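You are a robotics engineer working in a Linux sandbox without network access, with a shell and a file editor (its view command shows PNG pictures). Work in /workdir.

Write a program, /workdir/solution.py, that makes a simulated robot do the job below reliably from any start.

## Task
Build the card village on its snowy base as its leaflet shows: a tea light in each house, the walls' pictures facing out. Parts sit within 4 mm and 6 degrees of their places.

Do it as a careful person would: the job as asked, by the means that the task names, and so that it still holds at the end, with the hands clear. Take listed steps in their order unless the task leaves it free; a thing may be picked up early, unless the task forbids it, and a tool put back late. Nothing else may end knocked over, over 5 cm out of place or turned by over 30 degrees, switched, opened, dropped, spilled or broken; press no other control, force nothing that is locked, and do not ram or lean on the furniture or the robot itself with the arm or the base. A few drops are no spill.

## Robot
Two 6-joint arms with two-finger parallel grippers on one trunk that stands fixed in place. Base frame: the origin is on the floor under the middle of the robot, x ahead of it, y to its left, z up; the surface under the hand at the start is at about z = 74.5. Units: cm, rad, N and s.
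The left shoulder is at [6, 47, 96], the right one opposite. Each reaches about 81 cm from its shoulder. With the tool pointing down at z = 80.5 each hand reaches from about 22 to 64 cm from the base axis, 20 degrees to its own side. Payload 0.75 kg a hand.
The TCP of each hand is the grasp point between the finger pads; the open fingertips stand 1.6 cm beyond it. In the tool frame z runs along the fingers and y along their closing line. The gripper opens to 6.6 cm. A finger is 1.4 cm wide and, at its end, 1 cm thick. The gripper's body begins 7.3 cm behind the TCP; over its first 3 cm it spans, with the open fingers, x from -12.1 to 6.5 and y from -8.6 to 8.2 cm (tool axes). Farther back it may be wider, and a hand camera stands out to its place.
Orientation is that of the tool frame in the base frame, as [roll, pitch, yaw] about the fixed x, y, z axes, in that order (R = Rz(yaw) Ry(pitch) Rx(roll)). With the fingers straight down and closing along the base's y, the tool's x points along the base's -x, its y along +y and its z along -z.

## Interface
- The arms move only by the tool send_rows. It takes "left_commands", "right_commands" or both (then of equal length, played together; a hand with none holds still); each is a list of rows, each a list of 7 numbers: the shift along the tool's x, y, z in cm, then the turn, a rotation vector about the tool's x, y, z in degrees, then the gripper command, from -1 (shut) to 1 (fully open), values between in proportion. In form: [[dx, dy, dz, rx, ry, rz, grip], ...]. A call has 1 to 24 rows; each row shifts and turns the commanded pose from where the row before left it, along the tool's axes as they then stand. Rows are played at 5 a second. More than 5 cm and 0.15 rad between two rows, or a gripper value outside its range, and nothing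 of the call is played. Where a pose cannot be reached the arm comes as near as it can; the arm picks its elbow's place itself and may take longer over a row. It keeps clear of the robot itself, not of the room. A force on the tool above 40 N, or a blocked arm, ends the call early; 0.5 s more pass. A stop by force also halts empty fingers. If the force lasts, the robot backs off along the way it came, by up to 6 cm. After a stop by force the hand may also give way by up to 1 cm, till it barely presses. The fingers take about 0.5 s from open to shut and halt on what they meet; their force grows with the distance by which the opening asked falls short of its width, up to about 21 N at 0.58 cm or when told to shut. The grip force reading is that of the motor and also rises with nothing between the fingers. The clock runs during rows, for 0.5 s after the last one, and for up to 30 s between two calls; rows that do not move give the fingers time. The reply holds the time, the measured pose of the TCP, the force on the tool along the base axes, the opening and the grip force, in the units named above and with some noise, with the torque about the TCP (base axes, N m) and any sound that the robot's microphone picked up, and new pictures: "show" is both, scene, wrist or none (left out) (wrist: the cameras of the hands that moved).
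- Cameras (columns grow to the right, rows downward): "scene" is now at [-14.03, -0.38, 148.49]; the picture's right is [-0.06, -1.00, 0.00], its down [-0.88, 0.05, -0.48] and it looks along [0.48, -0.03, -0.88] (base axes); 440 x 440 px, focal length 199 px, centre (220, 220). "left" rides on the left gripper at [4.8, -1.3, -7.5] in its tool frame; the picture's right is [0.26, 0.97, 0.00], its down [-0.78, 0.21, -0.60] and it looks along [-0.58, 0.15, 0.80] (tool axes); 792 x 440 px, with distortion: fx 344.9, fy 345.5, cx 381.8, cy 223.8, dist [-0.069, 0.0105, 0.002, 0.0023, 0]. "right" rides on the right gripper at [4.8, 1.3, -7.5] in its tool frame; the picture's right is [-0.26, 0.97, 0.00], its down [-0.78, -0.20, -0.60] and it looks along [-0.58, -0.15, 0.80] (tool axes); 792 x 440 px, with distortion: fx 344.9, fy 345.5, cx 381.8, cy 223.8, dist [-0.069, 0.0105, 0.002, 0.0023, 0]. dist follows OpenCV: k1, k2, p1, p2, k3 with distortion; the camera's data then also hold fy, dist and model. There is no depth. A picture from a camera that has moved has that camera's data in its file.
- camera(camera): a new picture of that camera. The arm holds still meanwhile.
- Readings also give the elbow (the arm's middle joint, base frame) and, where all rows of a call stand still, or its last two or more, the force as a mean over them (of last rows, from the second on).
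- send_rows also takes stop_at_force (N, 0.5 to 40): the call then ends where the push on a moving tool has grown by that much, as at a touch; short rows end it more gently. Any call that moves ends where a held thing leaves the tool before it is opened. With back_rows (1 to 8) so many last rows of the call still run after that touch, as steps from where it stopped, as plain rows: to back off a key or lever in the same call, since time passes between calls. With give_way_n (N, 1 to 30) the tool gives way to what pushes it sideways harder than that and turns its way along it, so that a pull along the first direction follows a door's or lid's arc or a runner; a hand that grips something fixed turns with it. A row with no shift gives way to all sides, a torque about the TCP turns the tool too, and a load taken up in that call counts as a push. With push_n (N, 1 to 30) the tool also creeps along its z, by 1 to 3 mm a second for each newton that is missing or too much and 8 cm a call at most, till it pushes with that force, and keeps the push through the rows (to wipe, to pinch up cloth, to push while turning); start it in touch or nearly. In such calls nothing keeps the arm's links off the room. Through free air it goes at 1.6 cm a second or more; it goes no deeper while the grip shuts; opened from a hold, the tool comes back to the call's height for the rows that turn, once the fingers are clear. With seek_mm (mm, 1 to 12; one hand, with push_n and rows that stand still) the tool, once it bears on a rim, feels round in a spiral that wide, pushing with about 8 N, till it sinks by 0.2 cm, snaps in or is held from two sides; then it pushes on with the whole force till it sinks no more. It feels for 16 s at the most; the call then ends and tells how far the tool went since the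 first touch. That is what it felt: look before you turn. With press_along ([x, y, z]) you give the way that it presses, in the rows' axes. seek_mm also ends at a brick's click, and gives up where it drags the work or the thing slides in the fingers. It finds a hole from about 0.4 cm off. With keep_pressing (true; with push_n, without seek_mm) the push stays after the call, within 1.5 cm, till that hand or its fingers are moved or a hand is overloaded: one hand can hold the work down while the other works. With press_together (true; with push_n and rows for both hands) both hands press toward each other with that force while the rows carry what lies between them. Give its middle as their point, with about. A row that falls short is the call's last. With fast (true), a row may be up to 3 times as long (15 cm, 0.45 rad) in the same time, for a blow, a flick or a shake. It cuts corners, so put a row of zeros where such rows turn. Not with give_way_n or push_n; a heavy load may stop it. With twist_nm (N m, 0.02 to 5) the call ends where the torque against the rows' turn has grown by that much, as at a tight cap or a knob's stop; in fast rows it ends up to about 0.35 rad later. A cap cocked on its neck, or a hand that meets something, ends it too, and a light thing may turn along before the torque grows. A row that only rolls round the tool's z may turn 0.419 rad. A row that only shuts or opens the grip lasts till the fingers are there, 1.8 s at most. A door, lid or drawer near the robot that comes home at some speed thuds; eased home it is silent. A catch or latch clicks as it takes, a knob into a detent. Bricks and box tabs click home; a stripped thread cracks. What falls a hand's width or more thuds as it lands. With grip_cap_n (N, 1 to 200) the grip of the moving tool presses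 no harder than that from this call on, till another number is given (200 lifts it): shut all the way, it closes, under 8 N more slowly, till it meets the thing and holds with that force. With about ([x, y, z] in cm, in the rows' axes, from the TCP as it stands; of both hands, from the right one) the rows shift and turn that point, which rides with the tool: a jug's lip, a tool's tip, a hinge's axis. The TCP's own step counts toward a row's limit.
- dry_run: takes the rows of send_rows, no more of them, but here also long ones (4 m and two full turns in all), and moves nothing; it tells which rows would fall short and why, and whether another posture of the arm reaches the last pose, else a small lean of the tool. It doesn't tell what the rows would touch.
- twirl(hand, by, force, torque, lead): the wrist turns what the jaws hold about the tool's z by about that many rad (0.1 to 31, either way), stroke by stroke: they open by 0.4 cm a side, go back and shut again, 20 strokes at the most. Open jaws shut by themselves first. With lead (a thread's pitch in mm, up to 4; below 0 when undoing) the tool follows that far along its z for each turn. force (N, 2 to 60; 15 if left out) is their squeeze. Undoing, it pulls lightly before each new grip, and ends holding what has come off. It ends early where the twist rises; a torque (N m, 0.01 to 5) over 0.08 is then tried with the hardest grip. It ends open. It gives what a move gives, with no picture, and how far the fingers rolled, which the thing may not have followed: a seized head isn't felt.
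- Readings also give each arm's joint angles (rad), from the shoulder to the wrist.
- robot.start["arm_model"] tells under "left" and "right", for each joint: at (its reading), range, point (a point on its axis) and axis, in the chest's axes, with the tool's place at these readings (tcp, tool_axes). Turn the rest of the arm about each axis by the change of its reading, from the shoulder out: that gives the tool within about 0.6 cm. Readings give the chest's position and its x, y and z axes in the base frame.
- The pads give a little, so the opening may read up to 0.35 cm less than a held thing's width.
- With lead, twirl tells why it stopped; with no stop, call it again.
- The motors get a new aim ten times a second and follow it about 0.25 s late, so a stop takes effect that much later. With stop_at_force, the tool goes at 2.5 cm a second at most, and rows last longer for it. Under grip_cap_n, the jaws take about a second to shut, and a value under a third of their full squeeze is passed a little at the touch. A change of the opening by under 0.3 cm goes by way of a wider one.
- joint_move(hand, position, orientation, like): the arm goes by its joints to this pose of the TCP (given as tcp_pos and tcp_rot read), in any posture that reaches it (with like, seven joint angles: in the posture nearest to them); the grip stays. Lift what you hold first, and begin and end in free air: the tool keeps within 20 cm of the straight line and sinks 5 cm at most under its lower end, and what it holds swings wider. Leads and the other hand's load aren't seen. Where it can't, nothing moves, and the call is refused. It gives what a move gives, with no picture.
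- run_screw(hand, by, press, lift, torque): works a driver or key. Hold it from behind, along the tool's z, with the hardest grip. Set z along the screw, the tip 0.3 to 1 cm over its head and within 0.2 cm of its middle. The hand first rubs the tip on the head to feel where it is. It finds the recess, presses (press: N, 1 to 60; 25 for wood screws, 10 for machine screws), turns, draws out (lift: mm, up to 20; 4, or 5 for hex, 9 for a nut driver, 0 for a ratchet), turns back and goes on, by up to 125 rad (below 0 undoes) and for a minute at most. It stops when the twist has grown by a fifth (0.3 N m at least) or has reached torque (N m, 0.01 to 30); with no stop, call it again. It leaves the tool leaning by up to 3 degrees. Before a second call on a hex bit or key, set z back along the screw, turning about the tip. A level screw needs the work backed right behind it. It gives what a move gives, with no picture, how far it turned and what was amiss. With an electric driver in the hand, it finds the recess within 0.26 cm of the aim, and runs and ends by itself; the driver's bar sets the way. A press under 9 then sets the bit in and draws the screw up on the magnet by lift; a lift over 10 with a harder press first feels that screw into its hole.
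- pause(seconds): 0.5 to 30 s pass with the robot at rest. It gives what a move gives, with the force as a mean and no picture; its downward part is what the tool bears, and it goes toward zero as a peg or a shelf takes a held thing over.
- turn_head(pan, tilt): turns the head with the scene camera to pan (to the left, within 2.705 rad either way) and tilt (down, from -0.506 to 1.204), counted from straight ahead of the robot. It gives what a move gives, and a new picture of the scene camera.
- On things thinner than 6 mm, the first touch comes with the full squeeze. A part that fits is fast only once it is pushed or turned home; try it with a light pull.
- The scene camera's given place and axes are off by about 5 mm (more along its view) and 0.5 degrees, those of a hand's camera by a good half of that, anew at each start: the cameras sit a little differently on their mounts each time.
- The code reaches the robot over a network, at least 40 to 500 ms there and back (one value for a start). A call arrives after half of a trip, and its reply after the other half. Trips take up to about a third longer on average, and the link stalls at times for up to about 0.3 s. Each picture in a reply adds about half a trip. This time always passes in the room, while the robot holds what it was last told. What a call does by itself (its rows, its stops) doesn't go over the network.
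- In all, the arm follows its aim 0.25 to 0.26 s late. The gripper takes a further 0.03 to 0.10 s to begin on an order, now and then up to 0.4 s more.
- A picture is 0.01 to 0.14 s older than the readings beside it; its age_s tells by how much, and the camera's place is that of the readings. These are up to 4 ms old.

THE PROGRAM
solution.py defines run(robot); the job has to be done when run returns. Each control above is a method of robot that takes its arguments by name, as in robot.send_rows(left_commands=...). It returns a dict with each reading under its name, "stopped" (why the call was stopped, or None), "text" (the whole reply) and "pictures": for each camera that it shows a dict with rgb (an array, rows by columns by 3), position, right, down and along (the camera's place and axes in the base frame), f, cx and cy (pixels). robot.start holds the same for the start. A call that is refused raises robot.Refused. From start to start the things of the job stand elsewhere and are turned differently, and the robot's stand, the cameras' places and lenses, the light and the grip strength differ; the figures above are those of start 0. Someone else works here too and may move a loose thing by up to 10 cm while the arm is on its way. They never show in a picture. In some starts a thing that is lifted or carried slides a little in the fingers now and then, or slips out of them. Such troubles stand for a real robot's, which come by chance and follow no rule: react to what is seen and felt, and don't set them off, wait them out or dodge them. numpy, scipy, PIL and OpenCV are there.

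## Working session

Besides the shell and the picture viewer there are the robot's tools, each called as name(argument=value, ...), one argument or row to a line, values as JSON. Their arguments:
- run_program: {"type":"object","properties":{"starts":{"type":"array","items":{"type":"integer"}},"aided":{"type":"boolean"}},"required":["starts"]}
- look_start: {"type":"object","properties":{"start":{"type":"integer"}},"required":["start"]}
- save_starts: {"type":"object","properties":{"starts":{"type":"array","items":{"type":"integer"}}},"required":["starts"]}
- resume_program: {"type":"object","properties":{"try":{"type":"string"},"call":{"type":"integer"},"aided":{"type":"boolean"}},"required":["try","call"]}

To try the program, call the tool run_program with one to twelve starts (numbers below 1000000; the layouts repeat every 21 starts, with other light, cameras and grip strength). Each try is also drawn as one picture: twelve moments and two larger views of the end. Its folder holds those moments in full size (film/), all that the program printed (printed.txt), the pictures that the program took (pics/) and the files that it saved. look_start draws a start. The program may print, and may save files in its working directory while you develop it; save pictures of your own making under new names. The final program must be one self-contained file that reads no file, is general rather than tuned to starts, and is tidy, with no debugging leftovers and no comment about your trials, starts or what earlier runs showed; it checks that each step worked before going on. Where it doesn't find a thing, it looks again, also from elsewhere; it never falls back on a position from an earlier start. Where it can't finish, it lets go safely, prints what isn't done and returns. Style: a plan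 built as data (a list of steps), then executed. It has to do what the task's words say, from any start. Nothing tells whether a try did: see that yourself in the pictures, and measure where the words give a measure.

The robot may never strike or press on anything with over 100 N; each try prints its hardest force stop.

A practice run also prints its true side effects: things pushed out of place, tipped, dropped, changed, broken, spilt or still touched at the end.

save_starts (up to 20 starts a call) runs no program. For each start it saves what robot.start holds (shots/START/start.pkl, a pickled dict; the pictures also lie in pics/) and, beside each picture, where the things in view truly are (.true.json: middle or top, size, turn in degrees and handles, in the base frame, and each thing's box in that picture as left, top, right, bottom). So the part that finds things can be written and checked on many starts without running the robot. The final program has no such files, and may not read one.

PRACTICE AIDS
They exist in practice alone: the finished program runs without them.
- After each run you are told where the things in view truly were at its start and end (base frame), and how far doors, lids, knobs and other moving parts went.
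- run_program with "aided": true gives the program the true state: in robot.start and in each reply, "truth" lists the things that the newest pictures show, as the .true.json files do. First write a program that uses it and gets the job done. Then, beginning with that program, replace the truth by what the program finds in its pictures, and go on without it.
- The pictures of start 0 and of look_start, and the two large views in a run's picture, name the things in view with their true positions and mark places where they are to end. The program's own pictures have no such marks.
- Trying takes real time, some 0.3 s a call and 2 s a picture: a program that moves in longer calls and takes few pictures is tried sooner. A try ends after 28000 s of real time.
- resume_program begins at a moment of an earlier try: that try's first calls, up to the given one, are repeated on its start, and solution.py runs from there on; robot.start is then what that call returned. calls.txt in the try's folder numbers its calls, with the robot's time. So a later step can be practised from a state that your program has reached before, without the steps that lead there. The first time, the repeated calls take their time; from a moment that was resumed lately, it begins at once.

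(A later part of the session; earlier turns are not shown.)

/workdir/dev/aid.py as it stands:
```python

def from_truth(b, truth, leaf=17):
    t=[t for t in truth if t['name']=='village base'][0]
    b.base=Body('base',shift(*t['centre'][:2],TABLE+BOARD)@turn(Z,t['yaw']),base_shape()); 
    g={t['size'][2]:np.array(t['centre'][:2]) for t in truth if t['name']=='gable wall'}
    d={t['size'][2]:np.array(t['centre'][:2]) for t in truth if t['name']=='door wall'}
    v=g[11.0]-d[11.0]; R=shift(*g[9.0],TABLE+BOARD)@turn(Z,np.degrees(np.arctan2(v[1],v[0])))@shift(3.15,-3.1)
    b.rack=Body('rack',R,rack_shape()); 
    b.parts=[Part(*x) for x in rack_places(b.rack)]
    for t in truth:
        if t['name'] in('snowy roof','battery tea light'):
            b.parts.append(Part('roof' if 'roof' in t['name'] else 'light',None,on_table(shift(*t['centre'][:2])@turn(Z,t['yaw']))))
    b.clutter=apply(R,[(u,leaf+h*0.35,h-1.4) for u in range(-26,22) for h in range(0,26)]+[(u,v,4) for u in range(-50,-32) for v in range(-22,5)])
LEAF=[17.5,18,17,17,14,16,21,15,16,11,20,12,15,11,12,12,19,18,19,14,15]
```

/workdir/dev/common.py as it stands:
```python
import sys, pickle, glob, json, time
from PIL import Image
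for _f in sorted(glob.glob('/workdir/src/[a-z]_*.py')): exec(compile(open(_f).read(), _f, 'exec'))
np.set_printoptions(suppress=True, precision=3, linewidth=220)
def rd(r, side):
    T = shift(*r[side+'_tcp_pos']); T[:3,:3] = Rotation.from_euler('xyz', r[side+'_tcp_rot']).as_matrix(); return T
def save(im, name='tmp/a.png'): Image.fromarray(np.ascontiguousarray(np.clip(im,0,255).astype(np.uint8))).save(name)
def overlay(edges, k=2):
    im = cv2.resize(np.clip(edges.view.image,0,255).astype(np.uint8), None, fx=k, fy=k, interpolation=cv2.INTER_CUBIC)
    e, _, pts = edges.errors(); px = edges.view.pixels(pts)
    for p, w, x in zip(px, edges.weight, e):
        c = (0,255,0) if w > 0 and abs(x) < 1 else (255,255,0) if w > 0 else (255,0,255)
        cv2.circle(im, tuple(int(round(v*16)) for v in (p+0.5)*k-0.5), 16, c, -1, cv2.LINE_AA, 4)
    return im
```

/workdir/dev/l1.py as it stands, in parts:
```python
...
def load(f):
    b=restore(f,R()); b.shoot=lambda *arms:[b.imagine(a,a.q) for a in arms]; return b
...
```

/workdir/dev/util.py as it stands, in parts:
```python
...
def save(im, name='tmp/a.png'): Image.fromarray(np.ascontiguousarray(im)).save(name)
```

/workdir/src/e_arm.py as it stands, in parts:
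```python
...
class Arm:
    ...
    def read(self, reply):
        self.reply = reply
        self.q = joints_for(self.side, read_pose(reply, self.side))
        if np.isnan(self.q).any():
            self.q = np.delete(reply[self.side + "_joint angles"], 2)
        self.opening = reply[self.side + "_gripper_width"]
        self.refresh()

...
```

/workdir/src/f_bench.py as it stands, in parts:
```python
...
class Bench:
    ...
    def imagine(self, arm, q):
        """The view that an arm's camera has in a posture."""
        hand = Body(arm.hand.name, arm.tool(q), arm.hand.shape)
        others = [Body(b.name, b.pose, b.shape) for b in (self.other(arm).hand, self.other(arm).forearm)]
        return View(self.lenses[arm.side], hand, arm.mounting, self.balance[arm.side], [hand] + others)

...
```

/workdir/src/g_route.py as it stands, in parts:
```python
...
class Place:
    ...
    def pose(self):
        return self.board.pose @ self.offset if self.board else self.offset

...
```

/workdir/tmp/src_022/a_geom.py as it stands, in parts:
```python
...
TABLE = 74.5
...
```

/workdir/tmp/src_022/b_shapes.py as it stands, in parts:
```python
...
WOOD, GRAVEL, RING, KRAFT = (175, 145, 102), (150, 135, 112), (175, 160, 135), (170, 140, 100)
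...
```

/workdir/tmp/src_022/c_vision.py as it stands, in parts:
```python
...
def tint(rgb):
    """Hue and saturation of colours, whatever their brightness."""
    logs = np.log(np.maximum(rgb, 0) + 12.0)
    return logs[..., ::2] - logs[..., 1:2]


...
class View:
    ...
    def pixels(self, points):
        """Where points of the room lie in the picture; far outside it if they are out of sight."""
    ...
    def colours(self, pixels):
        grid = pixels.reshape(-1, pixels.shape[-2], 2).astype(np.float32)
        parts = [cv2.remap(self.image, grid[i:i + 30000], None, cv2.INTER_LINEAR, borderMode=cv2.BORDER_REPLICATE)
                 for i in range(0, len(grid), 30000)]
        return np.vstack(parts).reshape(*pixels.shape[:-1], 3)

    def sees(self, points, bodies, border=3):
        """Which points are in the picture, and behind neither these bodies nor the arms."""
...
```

View /workdir/tmp/b.png

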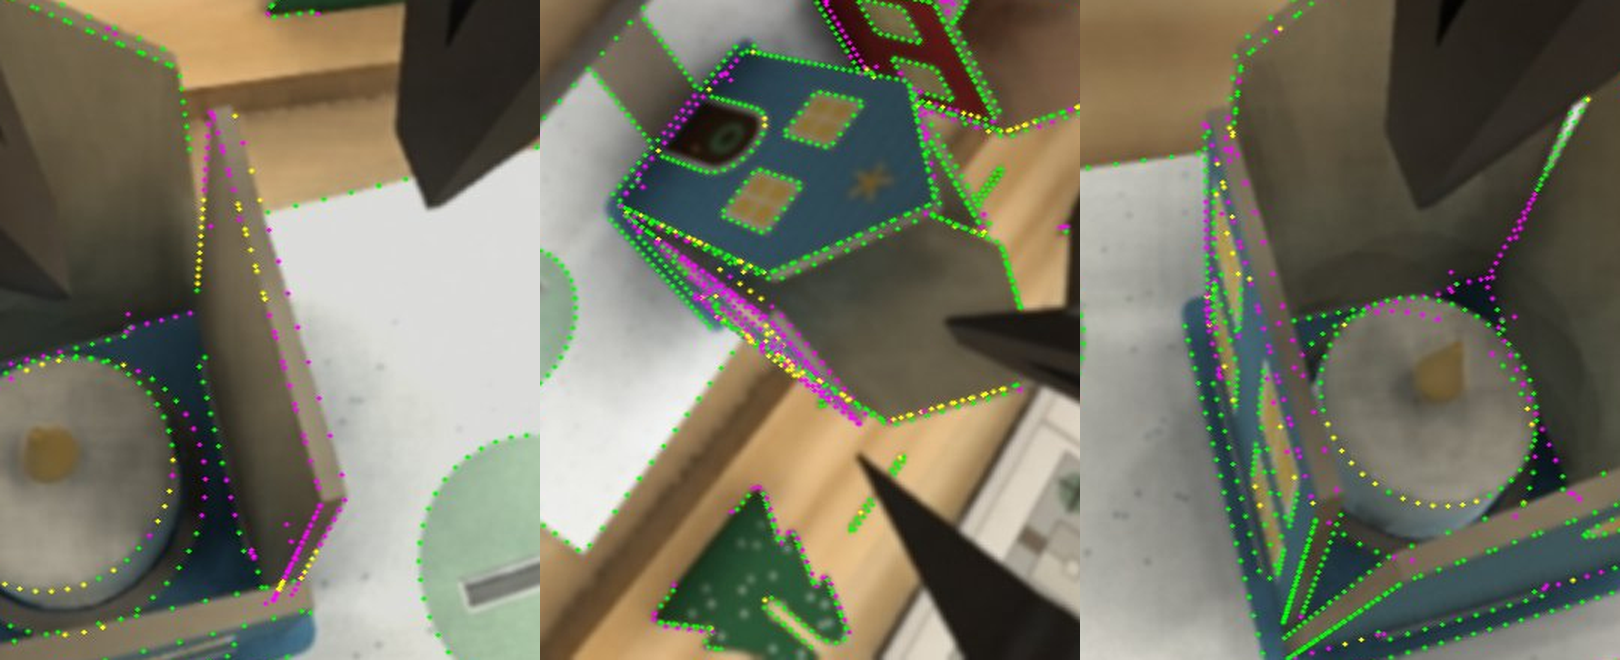

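```bash
cd /workdir; ls runs/023_start114/look0{6[3-9],7}* | tr '\n' ' ' | sed 's/runs.023_start114.//g'; cat > dev/k1.py <<'EOF'
exec(open('dev/l1.py').read().split("if __name__")[0])
ims=[]
for f in sorted(glob.glob('runs/023_start114/look0[6789]*.pkl')):
    n=int(f[-8:-4])
    if n<630: continue
    b=load(f); v=b.imagine(b.shot[0],b.shot[0].q)
    c=np.array([30.5,-12.7,TABLE+0.3])
    if not v.sees(c[None],b.parts,40)[0]: continue
    g=np.stack(np.meshgrid(np.arange(-10,10,0.05),np.arange(-10,10,0.05),[0],indexing='ij'),-1)[:,:,0]+c
    im=v.colours(v.pixels(g)); ims.append(im)
    print(n,b.shot[0].side,np.linalg.norm(v.pose[:3,3]-c).round(),im[180:220,180:220].mean((0,1)),im[100:300,20:60].mean((0,1)),tint(im[180:220,180:220].mean((0,1))),tint(im[100:300,20:60].mean((0,1))))
    if len(ims)==4: break
save(np.hstack(ims),'tmp/b.png'); print(tint(np.array(WOOD)),tint(np.array(KRAFT)))
EOF
python dev/k1.py
```

```text
look0636.pkl look0643.pkl look0648.pkl look0656.pkl look0664.pkl look0672.pkl look0679.pkl look0684.pkl look0691.pkl look0698.pkl look0705.pkl look0712.pkl look0716.pkl look0724.pkl look0732.pkl look0740.pkl look0748.pkl look0753.pkl look0761.pkl look0769.pkl look0777.pkl look0785.pkl look0790.pkl look0798.pkl 648 right 38.0 [87.01 76.76 59.1 ] [186.21 156.06 109.45] [ 0.11 -0.22] [ 0.16 -0.32]
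656 left 29.0 [170.43 152.83 116.64] [177.32 150.56 109.83] [ 0.1  -0.25] [ 0.15 -0.29]
664 right 43.0 [201.08 181.   138.8 ] [167.22 139.86  97.72] [ 0.1  -0.25] [ 0.17 -0.33]
672 left 28.0 [175.01 157.21 120.56] [179.35 152.15 111.1 ] [ 0.1  -0.24] [ 0.15 -0.29]
[ 0.17 -0.32] [ 0.18 -0.31]
```

View /workdir/tmp/b.png

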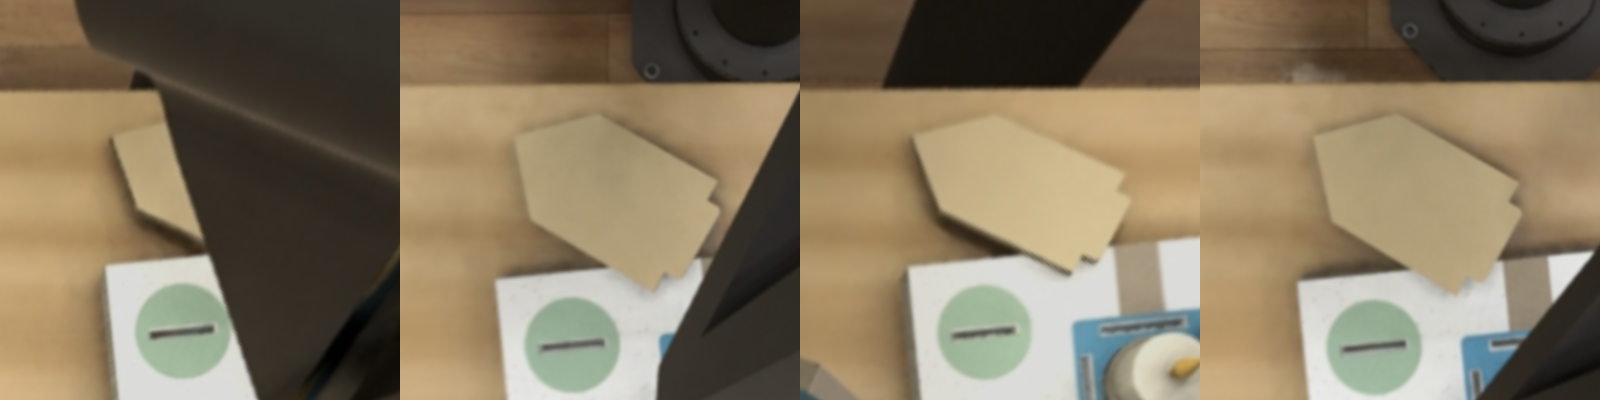

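```bash
cd /workdir; cat > dev/ev.py <<'EOF'
# events only
import sys,re
for run in sys.argv[1:]:
    L=open(f'runs/{run}/notes.txt').read().split('\n'); out=[]
    cnt=lambda k: sum(len(l.split())>1 and l.split()[1]==k for l in L)
    print('==',run,{k:cnt(k) for k in ('LEG','plunged','wriggled','PLUMB','examined','TOW')},'blind',sum('examined' in l and int(re.search(r'\[(\d+)',l).group(1))<20 for l in L))
    for l in L:
        w=l.split()
        if len(w)<2: continue
        if w[0]=='!' or 'Error' in l or w[1] in ('TROUBLE','towed','found','doubted','fallen') or w[0].startswith('@') or w[1]=='resight' and not re.search(r'\[-?0.00 -?0.00 -?0.00 -?0.00',l): print('  ',l.strip().replace('@work  @advance  ','').replace('@deliver  @deliver  ','')[:150])
        if w[1] in('way','lifted','sunk','plunged','wriggled','down','drawn') and float(w[-1])>1.5: print('   strain',l[:100])
    print('  ',[l for l in L if ' leans ' in l][-1][:250].replace('window','w').replace('red-','r').replace('blue-','b'))
EOF
python dev/ev.py 023_start{110,111,112,113,120,123,116}
```

```text
== 023_start110 {'LEG': 18, 'plunged': 16, 'wriggled': 1, 'PLUMB': 3, 'examined': 19, 'TOW': 1} blind 0
   strain 166 drawn 0.75 1.89
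   174 found rack [0.18 0.36 -0.01 -0.01 0.01 -1.10]
   174 towed [0.34 0.66 -0.01 -0.01 0.00 -1.43]
   853 leans rw:0.1 short:0.1 bw:0.3 rdoor:-0.2 short:-0.2 rw:-0.1 bdoor:0.0 rgable:0.1 bw:0.0? bgable:0.1
== 023_start111 {'LEG': 19, 'plunged': 18, 'wriggled': 1, 'PLUMB': 4, 'examined': 16, 'TOW': 0} blind 0
   862 leans rw:0.3? short:-0.4 bw:0.1 rdoor:-0.2 short:0.2 rw:0.1 bdoor:-0.5 rgable:0.2 bw:-0.1? bgable:-0.1
== 023_start112 {'LEG': 22, 'plunged': 18, 'wriggled': 0, 'PLUMB': 3, 'examined': 20, 'TOW': 0} blind 0
   113 resight light 29 88 74 [0.15 -0.03 -0.07 0.77 1.97 0.00]
   641 TROUBLE no clear way for the right hand
   @carry  @put  @go  @travel  @clear_way
   642 TROUBLE no clear way for the right hand
   @carry  @put  @go  @travel  @clear_way
   923 leans rw:0.6? short:0.1 bw:0.1 rdoor:0.1? short:-0.2 rw:0.4? bdoor:0.2 rgable:-0.1 bw:-0.1? bgable:-0.5
== 023_start113 {'LEG': 18, 'plunged': 16, 'wriggled': 1, 'PLUMB': 4, 'examined': 24, 'TOW': 0} blind 0
   106 doubted roof 1 109
   106 TROUBLE the roof is not where it was
   @carry  @take  @grasp  @reach_round
   111 found roof [5.20 1.03 0.00 0.00 -0.00 -0.81]
   893 leans rw:-0.0 short:-0.2 bw:0.2? rdoor:-0.1 short:0.1 rw:0.7? bdoor:-0.2 rgable:-0.1? bw:0.1 bgable:0.1
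== 023_start120 {'LEG': 20, 'plunged': 20, 'wriggled': 0, 'PLUMB': 3, 'examined': 24, 'TOW': 1} blind 0
   369 found rack [0.15 0.00 -0.02 -0.01 0.01 -0.16]
   369 towed [0.34 0.26 -0.02 -0.01 0.01 0.03]
   486 doubted roof 3 174
   508 found roof [2.07 5.51 -0.00 0.00 0.00 -3.89]
   966 leans rw:0.2 short:0.3 bw:0.4 rdoor:-0.1 short:1.0 rw:0.0? bdoor:-0.1 rgable:-0.1 bw:0.0 bgable:-0.1
== 023_start123 {'LEG': 19, 'plunged': 17, 'wriggled': 1, 'PLUMB': 4, 'examined': 27, 'TOW': 0} blind 0
   945 leans rw:0.2? short:0.4 bw:0.2 rdoor:0.3? short:0.1 rw:-0.0 bdoor:-0.0 rgable:0.3 bw:0.1 bgable:-0.2
== 023_start116 {'LEG': 18, 'plunged': 17, 'wriggled': 1, 'PLUMB': 5, 'examined': 19, 'TOW': 1} blind 0
   116 found rack [0.06 0.16 -0.00 0.00 -0.00 0.42]
   116 towed [0.13 0.23 0.00 0.00 -0.01 0.79]
   154 doubted light 2 48
   154 resight light 2 48 34 [-0.36 0.25 -0.40 0.22 0.02 1.09]
   417 resight red window 29 83 71 [0.49 -0.01 -0.06 0.09 -0.26 -0.03]
   905 leans rw:0.2 short:0.0 bw:0.2 rdoor:-0.2 short:-0.2 rw:0.1? bdoor:-0.2 rgable:0.0 bw:0.0? bgable:-0.1
```

```bash
cd /workdir; ls; wc -l src/*.py solution.py; cat dev/mk.sh; ls dev tmp | head -150
```

```text
__pycache__
dev
pics
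runs
shots
solution.py
src
start0
tmp
   155 src/a_geom.py
   260 src/b_shapes.py
   234 src/c_vision.py
    88 src/d_search.py
   187 src/e_arm.py
   316 src/f_bench.py
   275 src/g_route.py
   151 src/h_survey.py
   342 src/i_build.py
   120 src/j_run.py
  2247 solution.py
  4375 total
#!/bin/bash
cd /workdir; cat src/*.py dev/harness.py dev/aid.py dev/$1.py > solution.py; python -m py_compile solution.py && echo ok
dev:
aid.py
common.py
dry.py
dry2.py
e1.py
e10.py
e11.py
e12.py
e13.py
e14.py
e15.py
e16.py
e17.py
e2.py
e3.py
e4.py
e5.py
e6.py
e7.py
e8.py
e9.py
end.py
ev.py
fake.py
fr.py
fr2.py
g1.py
g2.py
g3.py
g4.py
harness.py
id1.py
id2.py
id3.py
id4.py
id5.py
k1.py
kin.py
l1.py
l2.py
l3.py
layouts.py
lg.py
lib0.py
lib1.py
m10.py
m11.py
m12.py
m13.py
m14.py
m15.py
m4.py
m5.py
m6.py
m7.py
m8.py
m9.py
meas.py
meas2.py
meas3.py
mk.sh
plan0.py
plan1.py
plan2.py
plan3.py
plan4.py
plan5.py
plan6.py
plot.py
r1.py
s1.py
s2.py
s3.py
s4.py
s5.py
s6.py
s7.py
sh.py
sum.py
t1.py
t2.py
t3.py
t4.py
t5.py
util.py

tmp:
a.png
b.png
c.png
cal.pkl
d
d020_start10
d020_start16
d021_start13
d021_start22
d021_start24
d021_start4
d1.txt
d10
d11
d13.txt
d14
d15
d22.txt
d24.txt
d4.txt
d5
d6
d7
d8
d9
ed.py
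end22.txt
id0.pkl
id1.pkl
id9.pkl
l1.txt
log.pkl
moves.pkl
notes.txt
o0003_0.jpg
o0003_1.jpg
o0004_0.jpg
o0008_0.jpg
o0009_0.jpg
o0011_0.jpg
o0014_0.jpg
o0015_0.jpg
o0018_0.jpg
o0020_0.jpg
o0020_1.jpg
o0021_0.jpg
o0021_1.jpg
o0023_0.jpg
o0023_1.jpg
o0024_0.jpg
o0024_1.jpg
o0025_0.jpg
o0025_1.jpg
o0029_0.jpg
o0029_1.jpg
o0032_0.jpg
o0037_0.jpg
o0041_0.jpg
o0045_0.jpg
o0048_0.jpg
p1.py
p1.txt
```

```bash
cd /workdir; cat src/a_geom.py src/b_shapes.py
```

```text
import collections
import contextlib
import functools
import itertools

import cv2
import numpy as np
from scipy.ndimage import binary_dilation, binary_erosion
from scipy.optimize import least_squares
from scipy.spatial import ConvexHull
from scipy.spatial.transform import Rotation

# ---------------------------------------------------------------- poses (4 x 4, cm)

X, Y, Z = np.eye(3)
DEG = np.pi / 180
TABLE = 74.5


def shift(x=0.0, y=0.0, z=0.0):
    T = np.eye(4)
    T[:3, 3] = x, y, z
    return T


def spin(vector):
    T = np.eye(4)
    T[:3, :3] = cv2.Rodrigues(np.asarray(vector, float))[0]
    return T


def turn(axis, degrees):
    return spin(axis * degrees * DEG)


def inverse(T):
    out = np.eye(4)
    out[:3, :3] = T[:3, :3].T
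    out[:3, 3] = -T[:3, :3].T @ T[:3, 3]
    return out


def apply(T, points):
    return np.asarray(points, float) @ T[:3, :3].T + T[:3, 3]


def step(twist):
    """The pose that a shift and a rotation vector lead to."""
    T = spin(twist[3:])
    T[:3, 3] = twist[:3]
    return T


def steps(twists):
    """The same for many twists."""
    poses = np.tile(np.eye(4), (len(twists), 1, 1))
    poses[:, :3, :3], poses[:, :3, 3] = Rotation.from_rotvec(twists[:, 3:]).as_matrix(), twists[:, :3]
    return poses


def between(A, B):
    """Shift and rotation vector from pose A to pose B, in the axes of A."""
    T = inverse(A) @ B
    return np.r_[T[:3, 3], Rotation.from_matrix(T[:3, :3]).as_rotvec()]


def apart(A, B):
    """Distance (cm) and angle (degrees) between two poses."""
    twist = between(A, B)
    return np.linalg.norm(twist[:3]), np.linalg.norm(twist[3:]) / DEG


def blend(A, B, part):
    return A @ step(between(A, B) * part)


def adjoint(T):
    R = T[:3, :3]
    return np.block([[R, np.cross(T[:3, 3], R.T).T], [np.zeros((3, 3)), R]])


def yaw(T):
    return np.arctan2(T[1, 0], T[0, 0]) / DEG


def spread(*sizes):
    """Six sizes in cm and rad, from two or six in cm and degrees."""
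    return np.repeat(sizes, 6 // len(sizes)) * np.repeat([1, DEG], 3)


def unit(v):
    return v / np.maximum(np.linalg.norm(v, axis=-1, keepdims=True), 1e-9)


# ---------------------------------------------------------------- arm kinematics

SIGN = {"left": 1, "right": -1}
UPPER_ARM, UPPER_BEND, FOREARM, WRIST_TO_TCP = 30.59, 0.1962, 30.0, 19.97
LIMITS = np.array([[-3.054, 3.054], [-1.815, 1.2217], [0.035, 3.1067],
                   [-3.054, 3.054], [-1.8326, 2.199], [-3.054, 3.054]])
DOWN = turn(Y, 180)


def shoulder(side):
    return np.array([6.0, 47.0 * SIGN[side], 96.0])


def chain(side, q):
    """The frames of the six joints and of the tool."""
    up = -SIGN[side] * Z
    frames = [shift(*shoulder(side)) @ spin(up * q[0])]
    frames.append(frames[-1] @ spin(Y * q[1]))
    elbow = UPPER_ARM * np.array([np.sin(UPPER_BEND), 0, np.cos(UPPER_BEND)])
    frames.append(frames[-1] @ shift(*elbow) @ spin(Y * q[2]))
    frames.append(frames[-1] @ shift(z=FOREARM) @ spin(up * q[3]))
    frames.append(frames[-1] @ spin(Y * q[4]))
    frames.append(frames[-1] @ spin(up * q[5]))
    frames.append(frames[-1] @ shift(z=WRIST_TO_TCP))
    return frames


def forward(side, q):
    return chain(side, q)[-1]


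def jacobian(side, q):
    """The tool's twist, in its own axes, for each joint's turn."""
    frames = chain(side, q)
    axes = np.array([F[:3, 1] if i in (1, 2, 4) else -SIGN[side] * F[:3, 2] for i, F in enumerate(frames[:6])])
    arms = frames[6][:3, 3] - np.array([F[:3, 3] for F in frames[:6]])
    R = frames[6][:3, :3]
    return np.vstack([(np.cross(axes, arms) @ R).T, (axes @ R).T])


def joints_for(side, T):
    """Joint angles (elbow up, wrist bent down) for one tool pose or many; NaN beyond the arm's length."""
    x, y, z = np.moveaxis(T[..., :3, 3] - T[..., :3, 2] * WRIST_TO_TCP - shoulder(side), -1, 0)
    cosine = (x * x + y * y + z * z - UPPER_ARM ** 2 - FOREARM ** 2) / (2 * UPPER_ARM * FOREARM)
    heading, bend = np.arctan2(y, x), np.arccos(np.where(abs(cosine) < 1, cosine, np.nan))
    lean = np.arctan2(np.hypot(x, y), z) - np.arctan2(FOREARM * np.sin(bend), UPPER_ARM + FOREARM * cosine)
    c, s, ch, sh = np.cos(lean + bend), np.sin(lean + bend), np.cos(heading), np.sin(heading)
    axes = np.array([[ch * c, sh * c, -s], [-sh, ch, 0 * c], [ch * s, sh * s, c]])
    M, g = np.einsum("ij...,...jk->ik...", axes, T[..., :3, :3]), -SIGN[side]
    return np.stack([g * heading, lean - UPPER_BEND, bend + UPPER_BEND, g * np.arctan2(M[1, 2], M[0, 2]),
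                     np.arccos(np.clip(M[2, 2], -1, 1)), g * np.arctan2(M[2, 1], -M[2, 0])], -1)


def mount(side):
    """The hand camera's nominal pose in the tool frame."""
    g = SIGN[side]
    u, _, v = np.linalg.svd(np.array([[0.256 * g, 0.967, 0], [-0.776, 0.205 * g, -0.597], [-0.577, 0.153 * g, 0.803]]).T)
    T = shift(4.81, -1.29 * g, -7.47)
    T[:3, :3] = u @ v
    return T



# ---------------------------------------------------------------- what the things look like

RED, BLUE, FIR, MINT = (165, 38, 34), (75, 135, 175), (38, 108, 60), (145, 178, 148)
WHITE, CREAM, FLAME, BRICK = (220, 220, 218), (225, 218, 198), (215, 170, 75), (115, 52, 42)
WOOD, GRAVEL, RING, KRAFT = (175, 145, 102), (150, 135, 112), (175, 160, 135), (170, 140, 100)
CUT, STAR, SHADE = (165, 155, 135), (190, 150, 35), (85, 60, 35)
PAINT = {"red": RED, "blue": BLUE}

BOARD = 1.4             # thickness of the base and of the rack
CARD = 0.3              # thickness of a card
TAB = 0.8               # length of the tab under a card
TAB_WIDTH = {"door": 4.0, "gable": 2.8, "window": 3.4, "short": 3.0, "tall": 5.4}
PLOTS = {"red": (-4.9, 1.2), "blue": (4.9, 1.2)}
LAWNS = {"red": (-12.6, -2.2), "blue": (12.6, -2.2)}
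RACK_ROWS = {-3.1: (-22.05, "red window, short, blue window, red door, short, red window"),
             3.1: (-19.95, "blue door, tall, red gable, blue window, blue gable, tall")}
RACK_PITCH = 8.4
WALL_OFFSET = 2.95      # from the middle of a plot to its slots
WALL_SIDES = (("door", 0), ("window", 90), ("gable", 180), ("window", 270))
EAVES = {"red": 5.0, "blue": 7.0}
GABLE = 3.15            # height of a gable above the eaves
RIDGE = 4.06            # height of a roof's ridge above its lower edges
LEAN = 5.6              # how far (degrees) a card can lean in a slot of the base; positive toward its picture
OPEN = 6.6              # the gripper's full opening


def rectangle(x, y, half_x, half_y):
    return np.array([(x - half_x, y - half_y), (x + half_x, y - half_y),
                     (x + half_x, y + half_y), (x - half_x, y + half_y)])


def circle(x, y, radius, count=48, arc=360):
    angles = np.linspace(0, arc * DEG, count, endpoint=arc < 360)
    return np.c_[x + radius * np.cos(angles), y + radius * np.sin(angles)]


def mirrored(right_half):
    """The whole outline of a shape that is symmetric about x = 0."""
    half = np.array(right_half, float)
    return np.vstack([half, half[half[:, 0] > 0][::-1] * (-1, 1)])


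def flat(points, z=0.0):
    return np.c_[points, np.full(len(points), z)]


def box(xs, ys, zs):
    return np.array(list(itertools.product(xs, ys, zs)), float)


class Shape:
    """A thing's coloured edges and patches, the triangles that hide what lies behind, and its bulk."""

    def __init__(self):
        self.edges = np.zeros((0, 15))      # point, tangent, face normal, colour inside, colour outside
        self.patches = np.zeros((0, 10))    # point, normal, colour, whether it is present
        self.triangles = np.zeros((0, 3, 3))
        self.hulls = []
        self.hides_itself = False

    def line(self, frame, corners, inside, outside=None, closed=True, gap=0.3):
        """Edges in the plane z = 0 of a frame, seen from +z, with the inside to their left."""
        corners = np.asarray(corners, float)
        ends = np.roll(corners, -1, 0)
        for a, b in list(zip(corners, ends))[:None if closed else -1]:
            count = max(1, round(np.linalg.norm(b - a) / gap))
            points = apply(frame, flat(a + (b - a) * (np.arange(count)[:, None] + 0.5) / count))
            rest = np.r_[frame[:3, :2] @ unit(b - a), frame[:3, 2], inside, outside or (np.nan,) * 3]
            self.edges = np.vstack([self.edges, np.c_[points, np.tile(rest, (count, 1))]])

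    def paint(self, frame, points, colour, present=True):
        """Spots, seen from +z, that have a colour or must not have it."""
        rest = np.r_[frame[:3, 2], colour, present]
        self.patches = np.vstack([self.patches, np.c_[apply(frame, flat(points)), np.tile(rest, (len(points), 1))]])

    def sheet(self, frame, corners, thickness=CARD):
        """A convex plate below the plane z = 0 of a frame."""
        p = apply(frame, flat(corners, -thickness / 2))
        self.triangles = np.vstack([self.triangles, [(p[0], p[i], p[i + 1]) for i in range(1, len(p) - 1)]])
        self.hulls.append(ConvexHull(apply(frame, np.vstack([flat(corners), flat(corners, -thickness)]))))

    def block(self, corners):
        self.hulls.append(ConvexHull(corners))
        self.triangles = np.vstack([self.triangles, corners[self.hulls[-1].simplices]])

    def corners(self):
        return np.vstack([hull.points[hull.vertices] for hull in self.hulls])

    def bounds(self):
        return self.corners.min(0)[:, None], self.corners.max(0)[:, None]

    def dots(self):
        """Points all over the surface."""
        points = []
        for a, b, c in np.vstack([hull.points[hull.simplices] for hull in self.hulls]):
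            count = int(max(np.linalg.norm([a - b, b - c, c - a], axis=1)) / 0.4) + 1
            i, j = np.triu_indices(count + 1)
            points.append(a + np.outer(i, b - a) / count + np.outer(j - i, c - a) / count)
        points = np.vstack([self.corners] + points)
        pitch = max(0.7, np.ptp(points, axis=0).max() / 25)
        return points[np.unique(np.floor(points / pitch), axis=0, return_index=True)[1]]

    def planes(self):
        """The bounding planes of each hull, as many for each."""
        sets = [np.unique(hull.equations.round(5), axis=0) for hull in self.hulls]
        return np.array([np.resize(planes, (max(map(len, sets)), 4)) for planes in sets], np.float32)

    def gap(self, pose, points):
        """The least distance between the shape, standing at a pose, and some points."""
        back = inverse(pose)
        local = (back[:3, :3] @ points.T + back[:3, 3:]).astype(np.float32)
        low, high = self.bounds
        local = local[:, ((local > low - 4) & (local < high + 4)).all(0)]
        return float((self.planes[..., :3] @ local + self.planes[..., 3:]).max(1).min(initial=4.0))


def base_shape():
    """Base frame: z = 0 on its top, x toward the blue plot, the paths on the side of -y."""
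    shape, top = Shape(), np.eye(4)
    shape.line(top, rectangle(0, 0, 16, 5.75), WHITE, WOOD, gap=0.6)
    shape.paint(top, box((-15, -10, 0, 10, 15), (-4.9, 1.5, 4.7), [0])[:, :2], WHITE)
    for colour, (x, y) in PLOTS.items():
        for kind, side in WALL_SIDES:
            frame = shift(x, y) @ turn(Z, side)
            shape.line(frame, [(-3.1, -3.5), (3.1, -3.5)], PAINT[colour], WHITE, False)
            shape.line(frame, rectangle(0, -WALL_OFFSET, TAB_WIDTH[kind] / 2 + 0.16, 0.285)[::-1], PAINT[colour], WHITE)
        for side in (-1, 1):
            shape.line(top, [(x + 1.1 * side, -4 - 1.6 * side), (x + 1.1 * side, -4 + 1.6 * side)], GRAVEL, WHITE, False)
        shape.line(shift(x, y, 0.4), circle(0, 0, 2.35), RING)
        shape.line(top, circle(*LAWNS[colour], 2.305), MINT, WHITE)
        shape.paint(top, np.vstack([rectangle(x, y, 2.7, 2.7), circle(x, y, 1.2, 6)]), PAINT[colour])
        shape.paint(top, rectangle(*LAWNS[colour], 1.0, 1.2), MINT)
    shape.block(box((-16, 16), (-5.75, 5.75), (-BOARD, 0)))
    return shape


@functools.lru_cache(None)
def rack_shape(empty_slots=()):
    """Rack frame: z = 0 on its top, x along its rows, the cards' pictures on the side of -y."""
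    shape = Shape()
    for x, y, kind in empty_slots:
        shape.line(np.eye(4), rectangle(x, y, TAB_WIDTH[kind] / 2 + 0.08, 0.17)[::-1], WOOD, SHADE)
    shape.block(box((-25.9, 25.9), (-5.1, 5.1), (-BOARD, 0)))
    return shape


def card_outline(kind, colour):
    if kind == "short":
        return mirrored([(1.2, -TAB), (1.5, 0.35 - TAB), (1.5, 0), (2.7, 0), (2.7, 0.25), (1.62, 2.2), (2.25, 2.2), (1.25, 4.2),
                         (1.75, 4.2), (0.78, 6.0), (0.45, 6.0), (0.18, 5.4), (0.18, 3.0)])
    if kind == "tall":
        return mirrored([(0, 3.0), (0.18, 3.0), (0.18, 0.6), (0.45, 0), (2.7, 0), (2.7, 0.25), (1.72, 2.2), (2.3, 2.2),
                         (1.32, 4.2), (1.8, 4.2), (0.9, 6.0), (1.3, 6.0), (0.65, 7.6), (0.9, 7.6), (0, 9.2)])
    tab, eaves = TAB_WIDTH[kind] / 2, EAVES[colour]
    top = [(2.75, 0), (2.75, eaves)] if kind == "window" else [(3.1, 0), (3.1, eaves + 0.05), (0, eaves + GABLE)]
    return mirrored([(tab - 0.3, -TAB), (tab, 0.35 - TAB), (tab, 0)] + top)


def card_shape(kind, colour):
    """Card frame: x along the card, z up from its shoulders, the picture on the side of -y."""
    shape, outline = Shape(), card_outline(kind, colour)
    front = turn(X, 90) @ shift(z=CARD / 2)
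    paint = PAINT.get(colour, FIR)
    plain = {"door": [(-2.2, 1.2), (2.2, 1.2), (-2.1, 3.2), (2.1, 3.2), (0, EAVES.get(colour, 0) + 0.6)],
             "gable": [(-1.6, 1.4), (1.6, 1.4), (0, 2.4), (-1.6, 3.6), (1.6, 3.6)],
             "window": [(-1.4, 0.7), (1.4, 0.7), (0, 1.0), (0, 3.7)],
             "short": [(-1.2, 1.0), (1.2, 1.0), (0, 1.6), (-0.8, 3), (0.8, 3)],
             "tall": [(-1.2, 1.4), (1.2, 1.4), (0, 3.6), (0, 4.8), (0, 6.2)]}[kind]
    for face, tone in ((front, paint), (turn(Z, 180) @ front, KRAFT if colour else FIR)):
        shape.line(face, outline, tone)
        if tone != KRAFT:
            shape.paint(face, plain, tone)
    shape.edges[(shape.edges[:, 2] > 7.5) & (kind == "tall"), 9:12] = STAR
    for a, b in zip(outline, np.roll(outline, -1, 0)):
        length, slope = np.linalg.norm(b - a), np.arctan2(*(b - a)[::-1]) / DEG
        if length > 1.5 and min(abs(a[0]), abs(b[0])) != 0.18:
            for side in (0, 180):
                strip = turn(X, 90) @ shift(*(a + b) / 2) @ turn(Z, slope) @ turn(X, 90) @ turn(Z, side)
                shape.line(strip, [(-length / 2, -CARD / 2), (length / 2, -CARD / 2)], CUT, closed=False, gap=0.45)
    if kind == "window":
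        rows = (2.55,) if colour == "red" else (2.15, 5.15)
    else:
        rows = (5.15,) if (kind, colour) == ("door", "blue") else ()
    for x, z in itertools.product((-1.4, 1.4), rows):
        shape.line(front, rectangle(x, z, 0.8, 0.95)[::-1], paint, WHITE)
    if kind == "door":
        arch = np.vstack([(1.2, 0.1), circle(0, 2.35, 1.2, 13, 180), (-1.2, 0.1)])
        shape.line(front, arch[::-1], paint, WHITE, False)
    if kind == "gable":
        shape.line(front, circle(0, EAVES[colour] + 0.25, 0.95, 24)[::-1], paint, WHITE)
    upper = outline[outline[:, 1] >= 0]
    shape.sheet(front, upper[ConvexHull(upper).vertices])
    if kind != "tall":
        shape.sheet(front, rectangle(0, -TAB / 2, TAB_WIDTH[kind] / 2, TAB / 2))
    return shape


def roof_shape():
    """Roof frame: z = 0 under its lower edges, the ridge along y."""
    shape, length = Shape(), 3.83 * np.sqrt(2)
    shape.hides_itself = True
    for side in (0, 180):
        slope = turn(Z, side) @ shift(z=RIDGE) @ turn(Y, 45)
        shape.line(slope, rectangle(length / 2, 0, length / 2, 3.8), WHITE, closed=False)
        shape.sheet(slope, rectangle(length / 2, 0, length / 2, 3.8))
        shape.paint(slope, box((2, 4.5), (-3, 0, 3), [0])[:, :2], WHITE)
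        shape.paint(slope, box([0.5], (-3, 3), [0])[:, :2], WHITE)
        shape.paint(turn(Z, side), [(5.2, -2.5), (5.2, 2.5), (-2.8, 5.2), (2.8, 5.2)], WHITE, False)
    for side, foot in ((0, RIDGE), (90, RIDGE - 0.8), (180, RIDGE), (270, RIDGE - 0.8)):
        wall = turn(Z, side) @ turn(X, 90) @ shift(z=0.8)
        shape.line(wall, [(-0.8, 5.6), (-0.8, RIDGE - 0.8), (0, foot), (0.8, RIDGE - 0.8), (0.8, 5.6)], BRICK, closed=False)
        shape.paint(wall, [(0, 4.4), (0, 5.2)], BRICK)
    shape.block(box((-0.8, 0.8), (-0.8, 0.8), (3.3, 6.1)))
    return shape


def light_shape():
    """Tea light frame: z = 0 under the middle of its body."""
    shape, top = Shape(), shift(z=1.7)
    shape.line(top, circle(0, 0, 1.9), CREAM)
    shape.paint(top, circle(0, 0, 1.3, 10), CREAM)
    shape.paint(shift(z=2.5), [(0, 0)], FLAME)
    shape.paint(np.eye(4), circle(0, 0, 3.4, 10), CREAM, False)
    shape.sheet(top, circle(0, 0, 1.9, 10), 1.7)
    shape.block(box((-0.35, 0.35), (-0.35, 0.35), (1.7, 3.6)))
    return shape


@functools.lru_cache(None)
def part_shape(kind, colour):
    return roof_shape() if kind == "roof" else light_shape() if kind == "light" else card_shape(kind, colour)


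@functools.lru_cache(None)
def hand_shape(side, opening):
    """Tool frame: two fingers, their rail, the camera, a bracket and the wrist."""
    shape = Shape()
    for way in (-1, 1):
        cuts = ((1.6, 0.68, (0, 0.45)), (-5.4, 2.7, (0.4, 2.3)), (-7.0, 2.7, (0.5, 2.3)))
        shape.block(np.vstack([box((-x, x), way * (opening / 2 + np.array(ys)), [z]) for z, x, ys in cuts]))
        shape.block(box((-2.8, 2.8), way * (opening / 2 + np.array([2.0, 4.5])), (-7.0, -5.1)))
    half = max(7.9, 5.4 + opening / 2)
    shape.block(box((-2.8, 2.8), (-half, half), (-10.5, -7.0)))
    shape.hulls.append(ConvexHull(mount(side)[:3, 3] + box((-1.3, 1.8), (-1.3, 1.3), (-2.5, 0.6))))
    shape.block(box((-12.4, -2), (-2.6, 2.6), (-14, -8.8)))
    shape.block(box((-4.5, 4.5), (-4.5, 4.5), (-24, -10.5)))
    return shape


def forearm_shape():
    """In the frame of the fourth joint, from the wrist back past the elbow."""
    shape = Shape()
    shape.block(box((-4, 4), (-4.5, 4.5), (-FOREARM - 4, 0)))
    return shape
```

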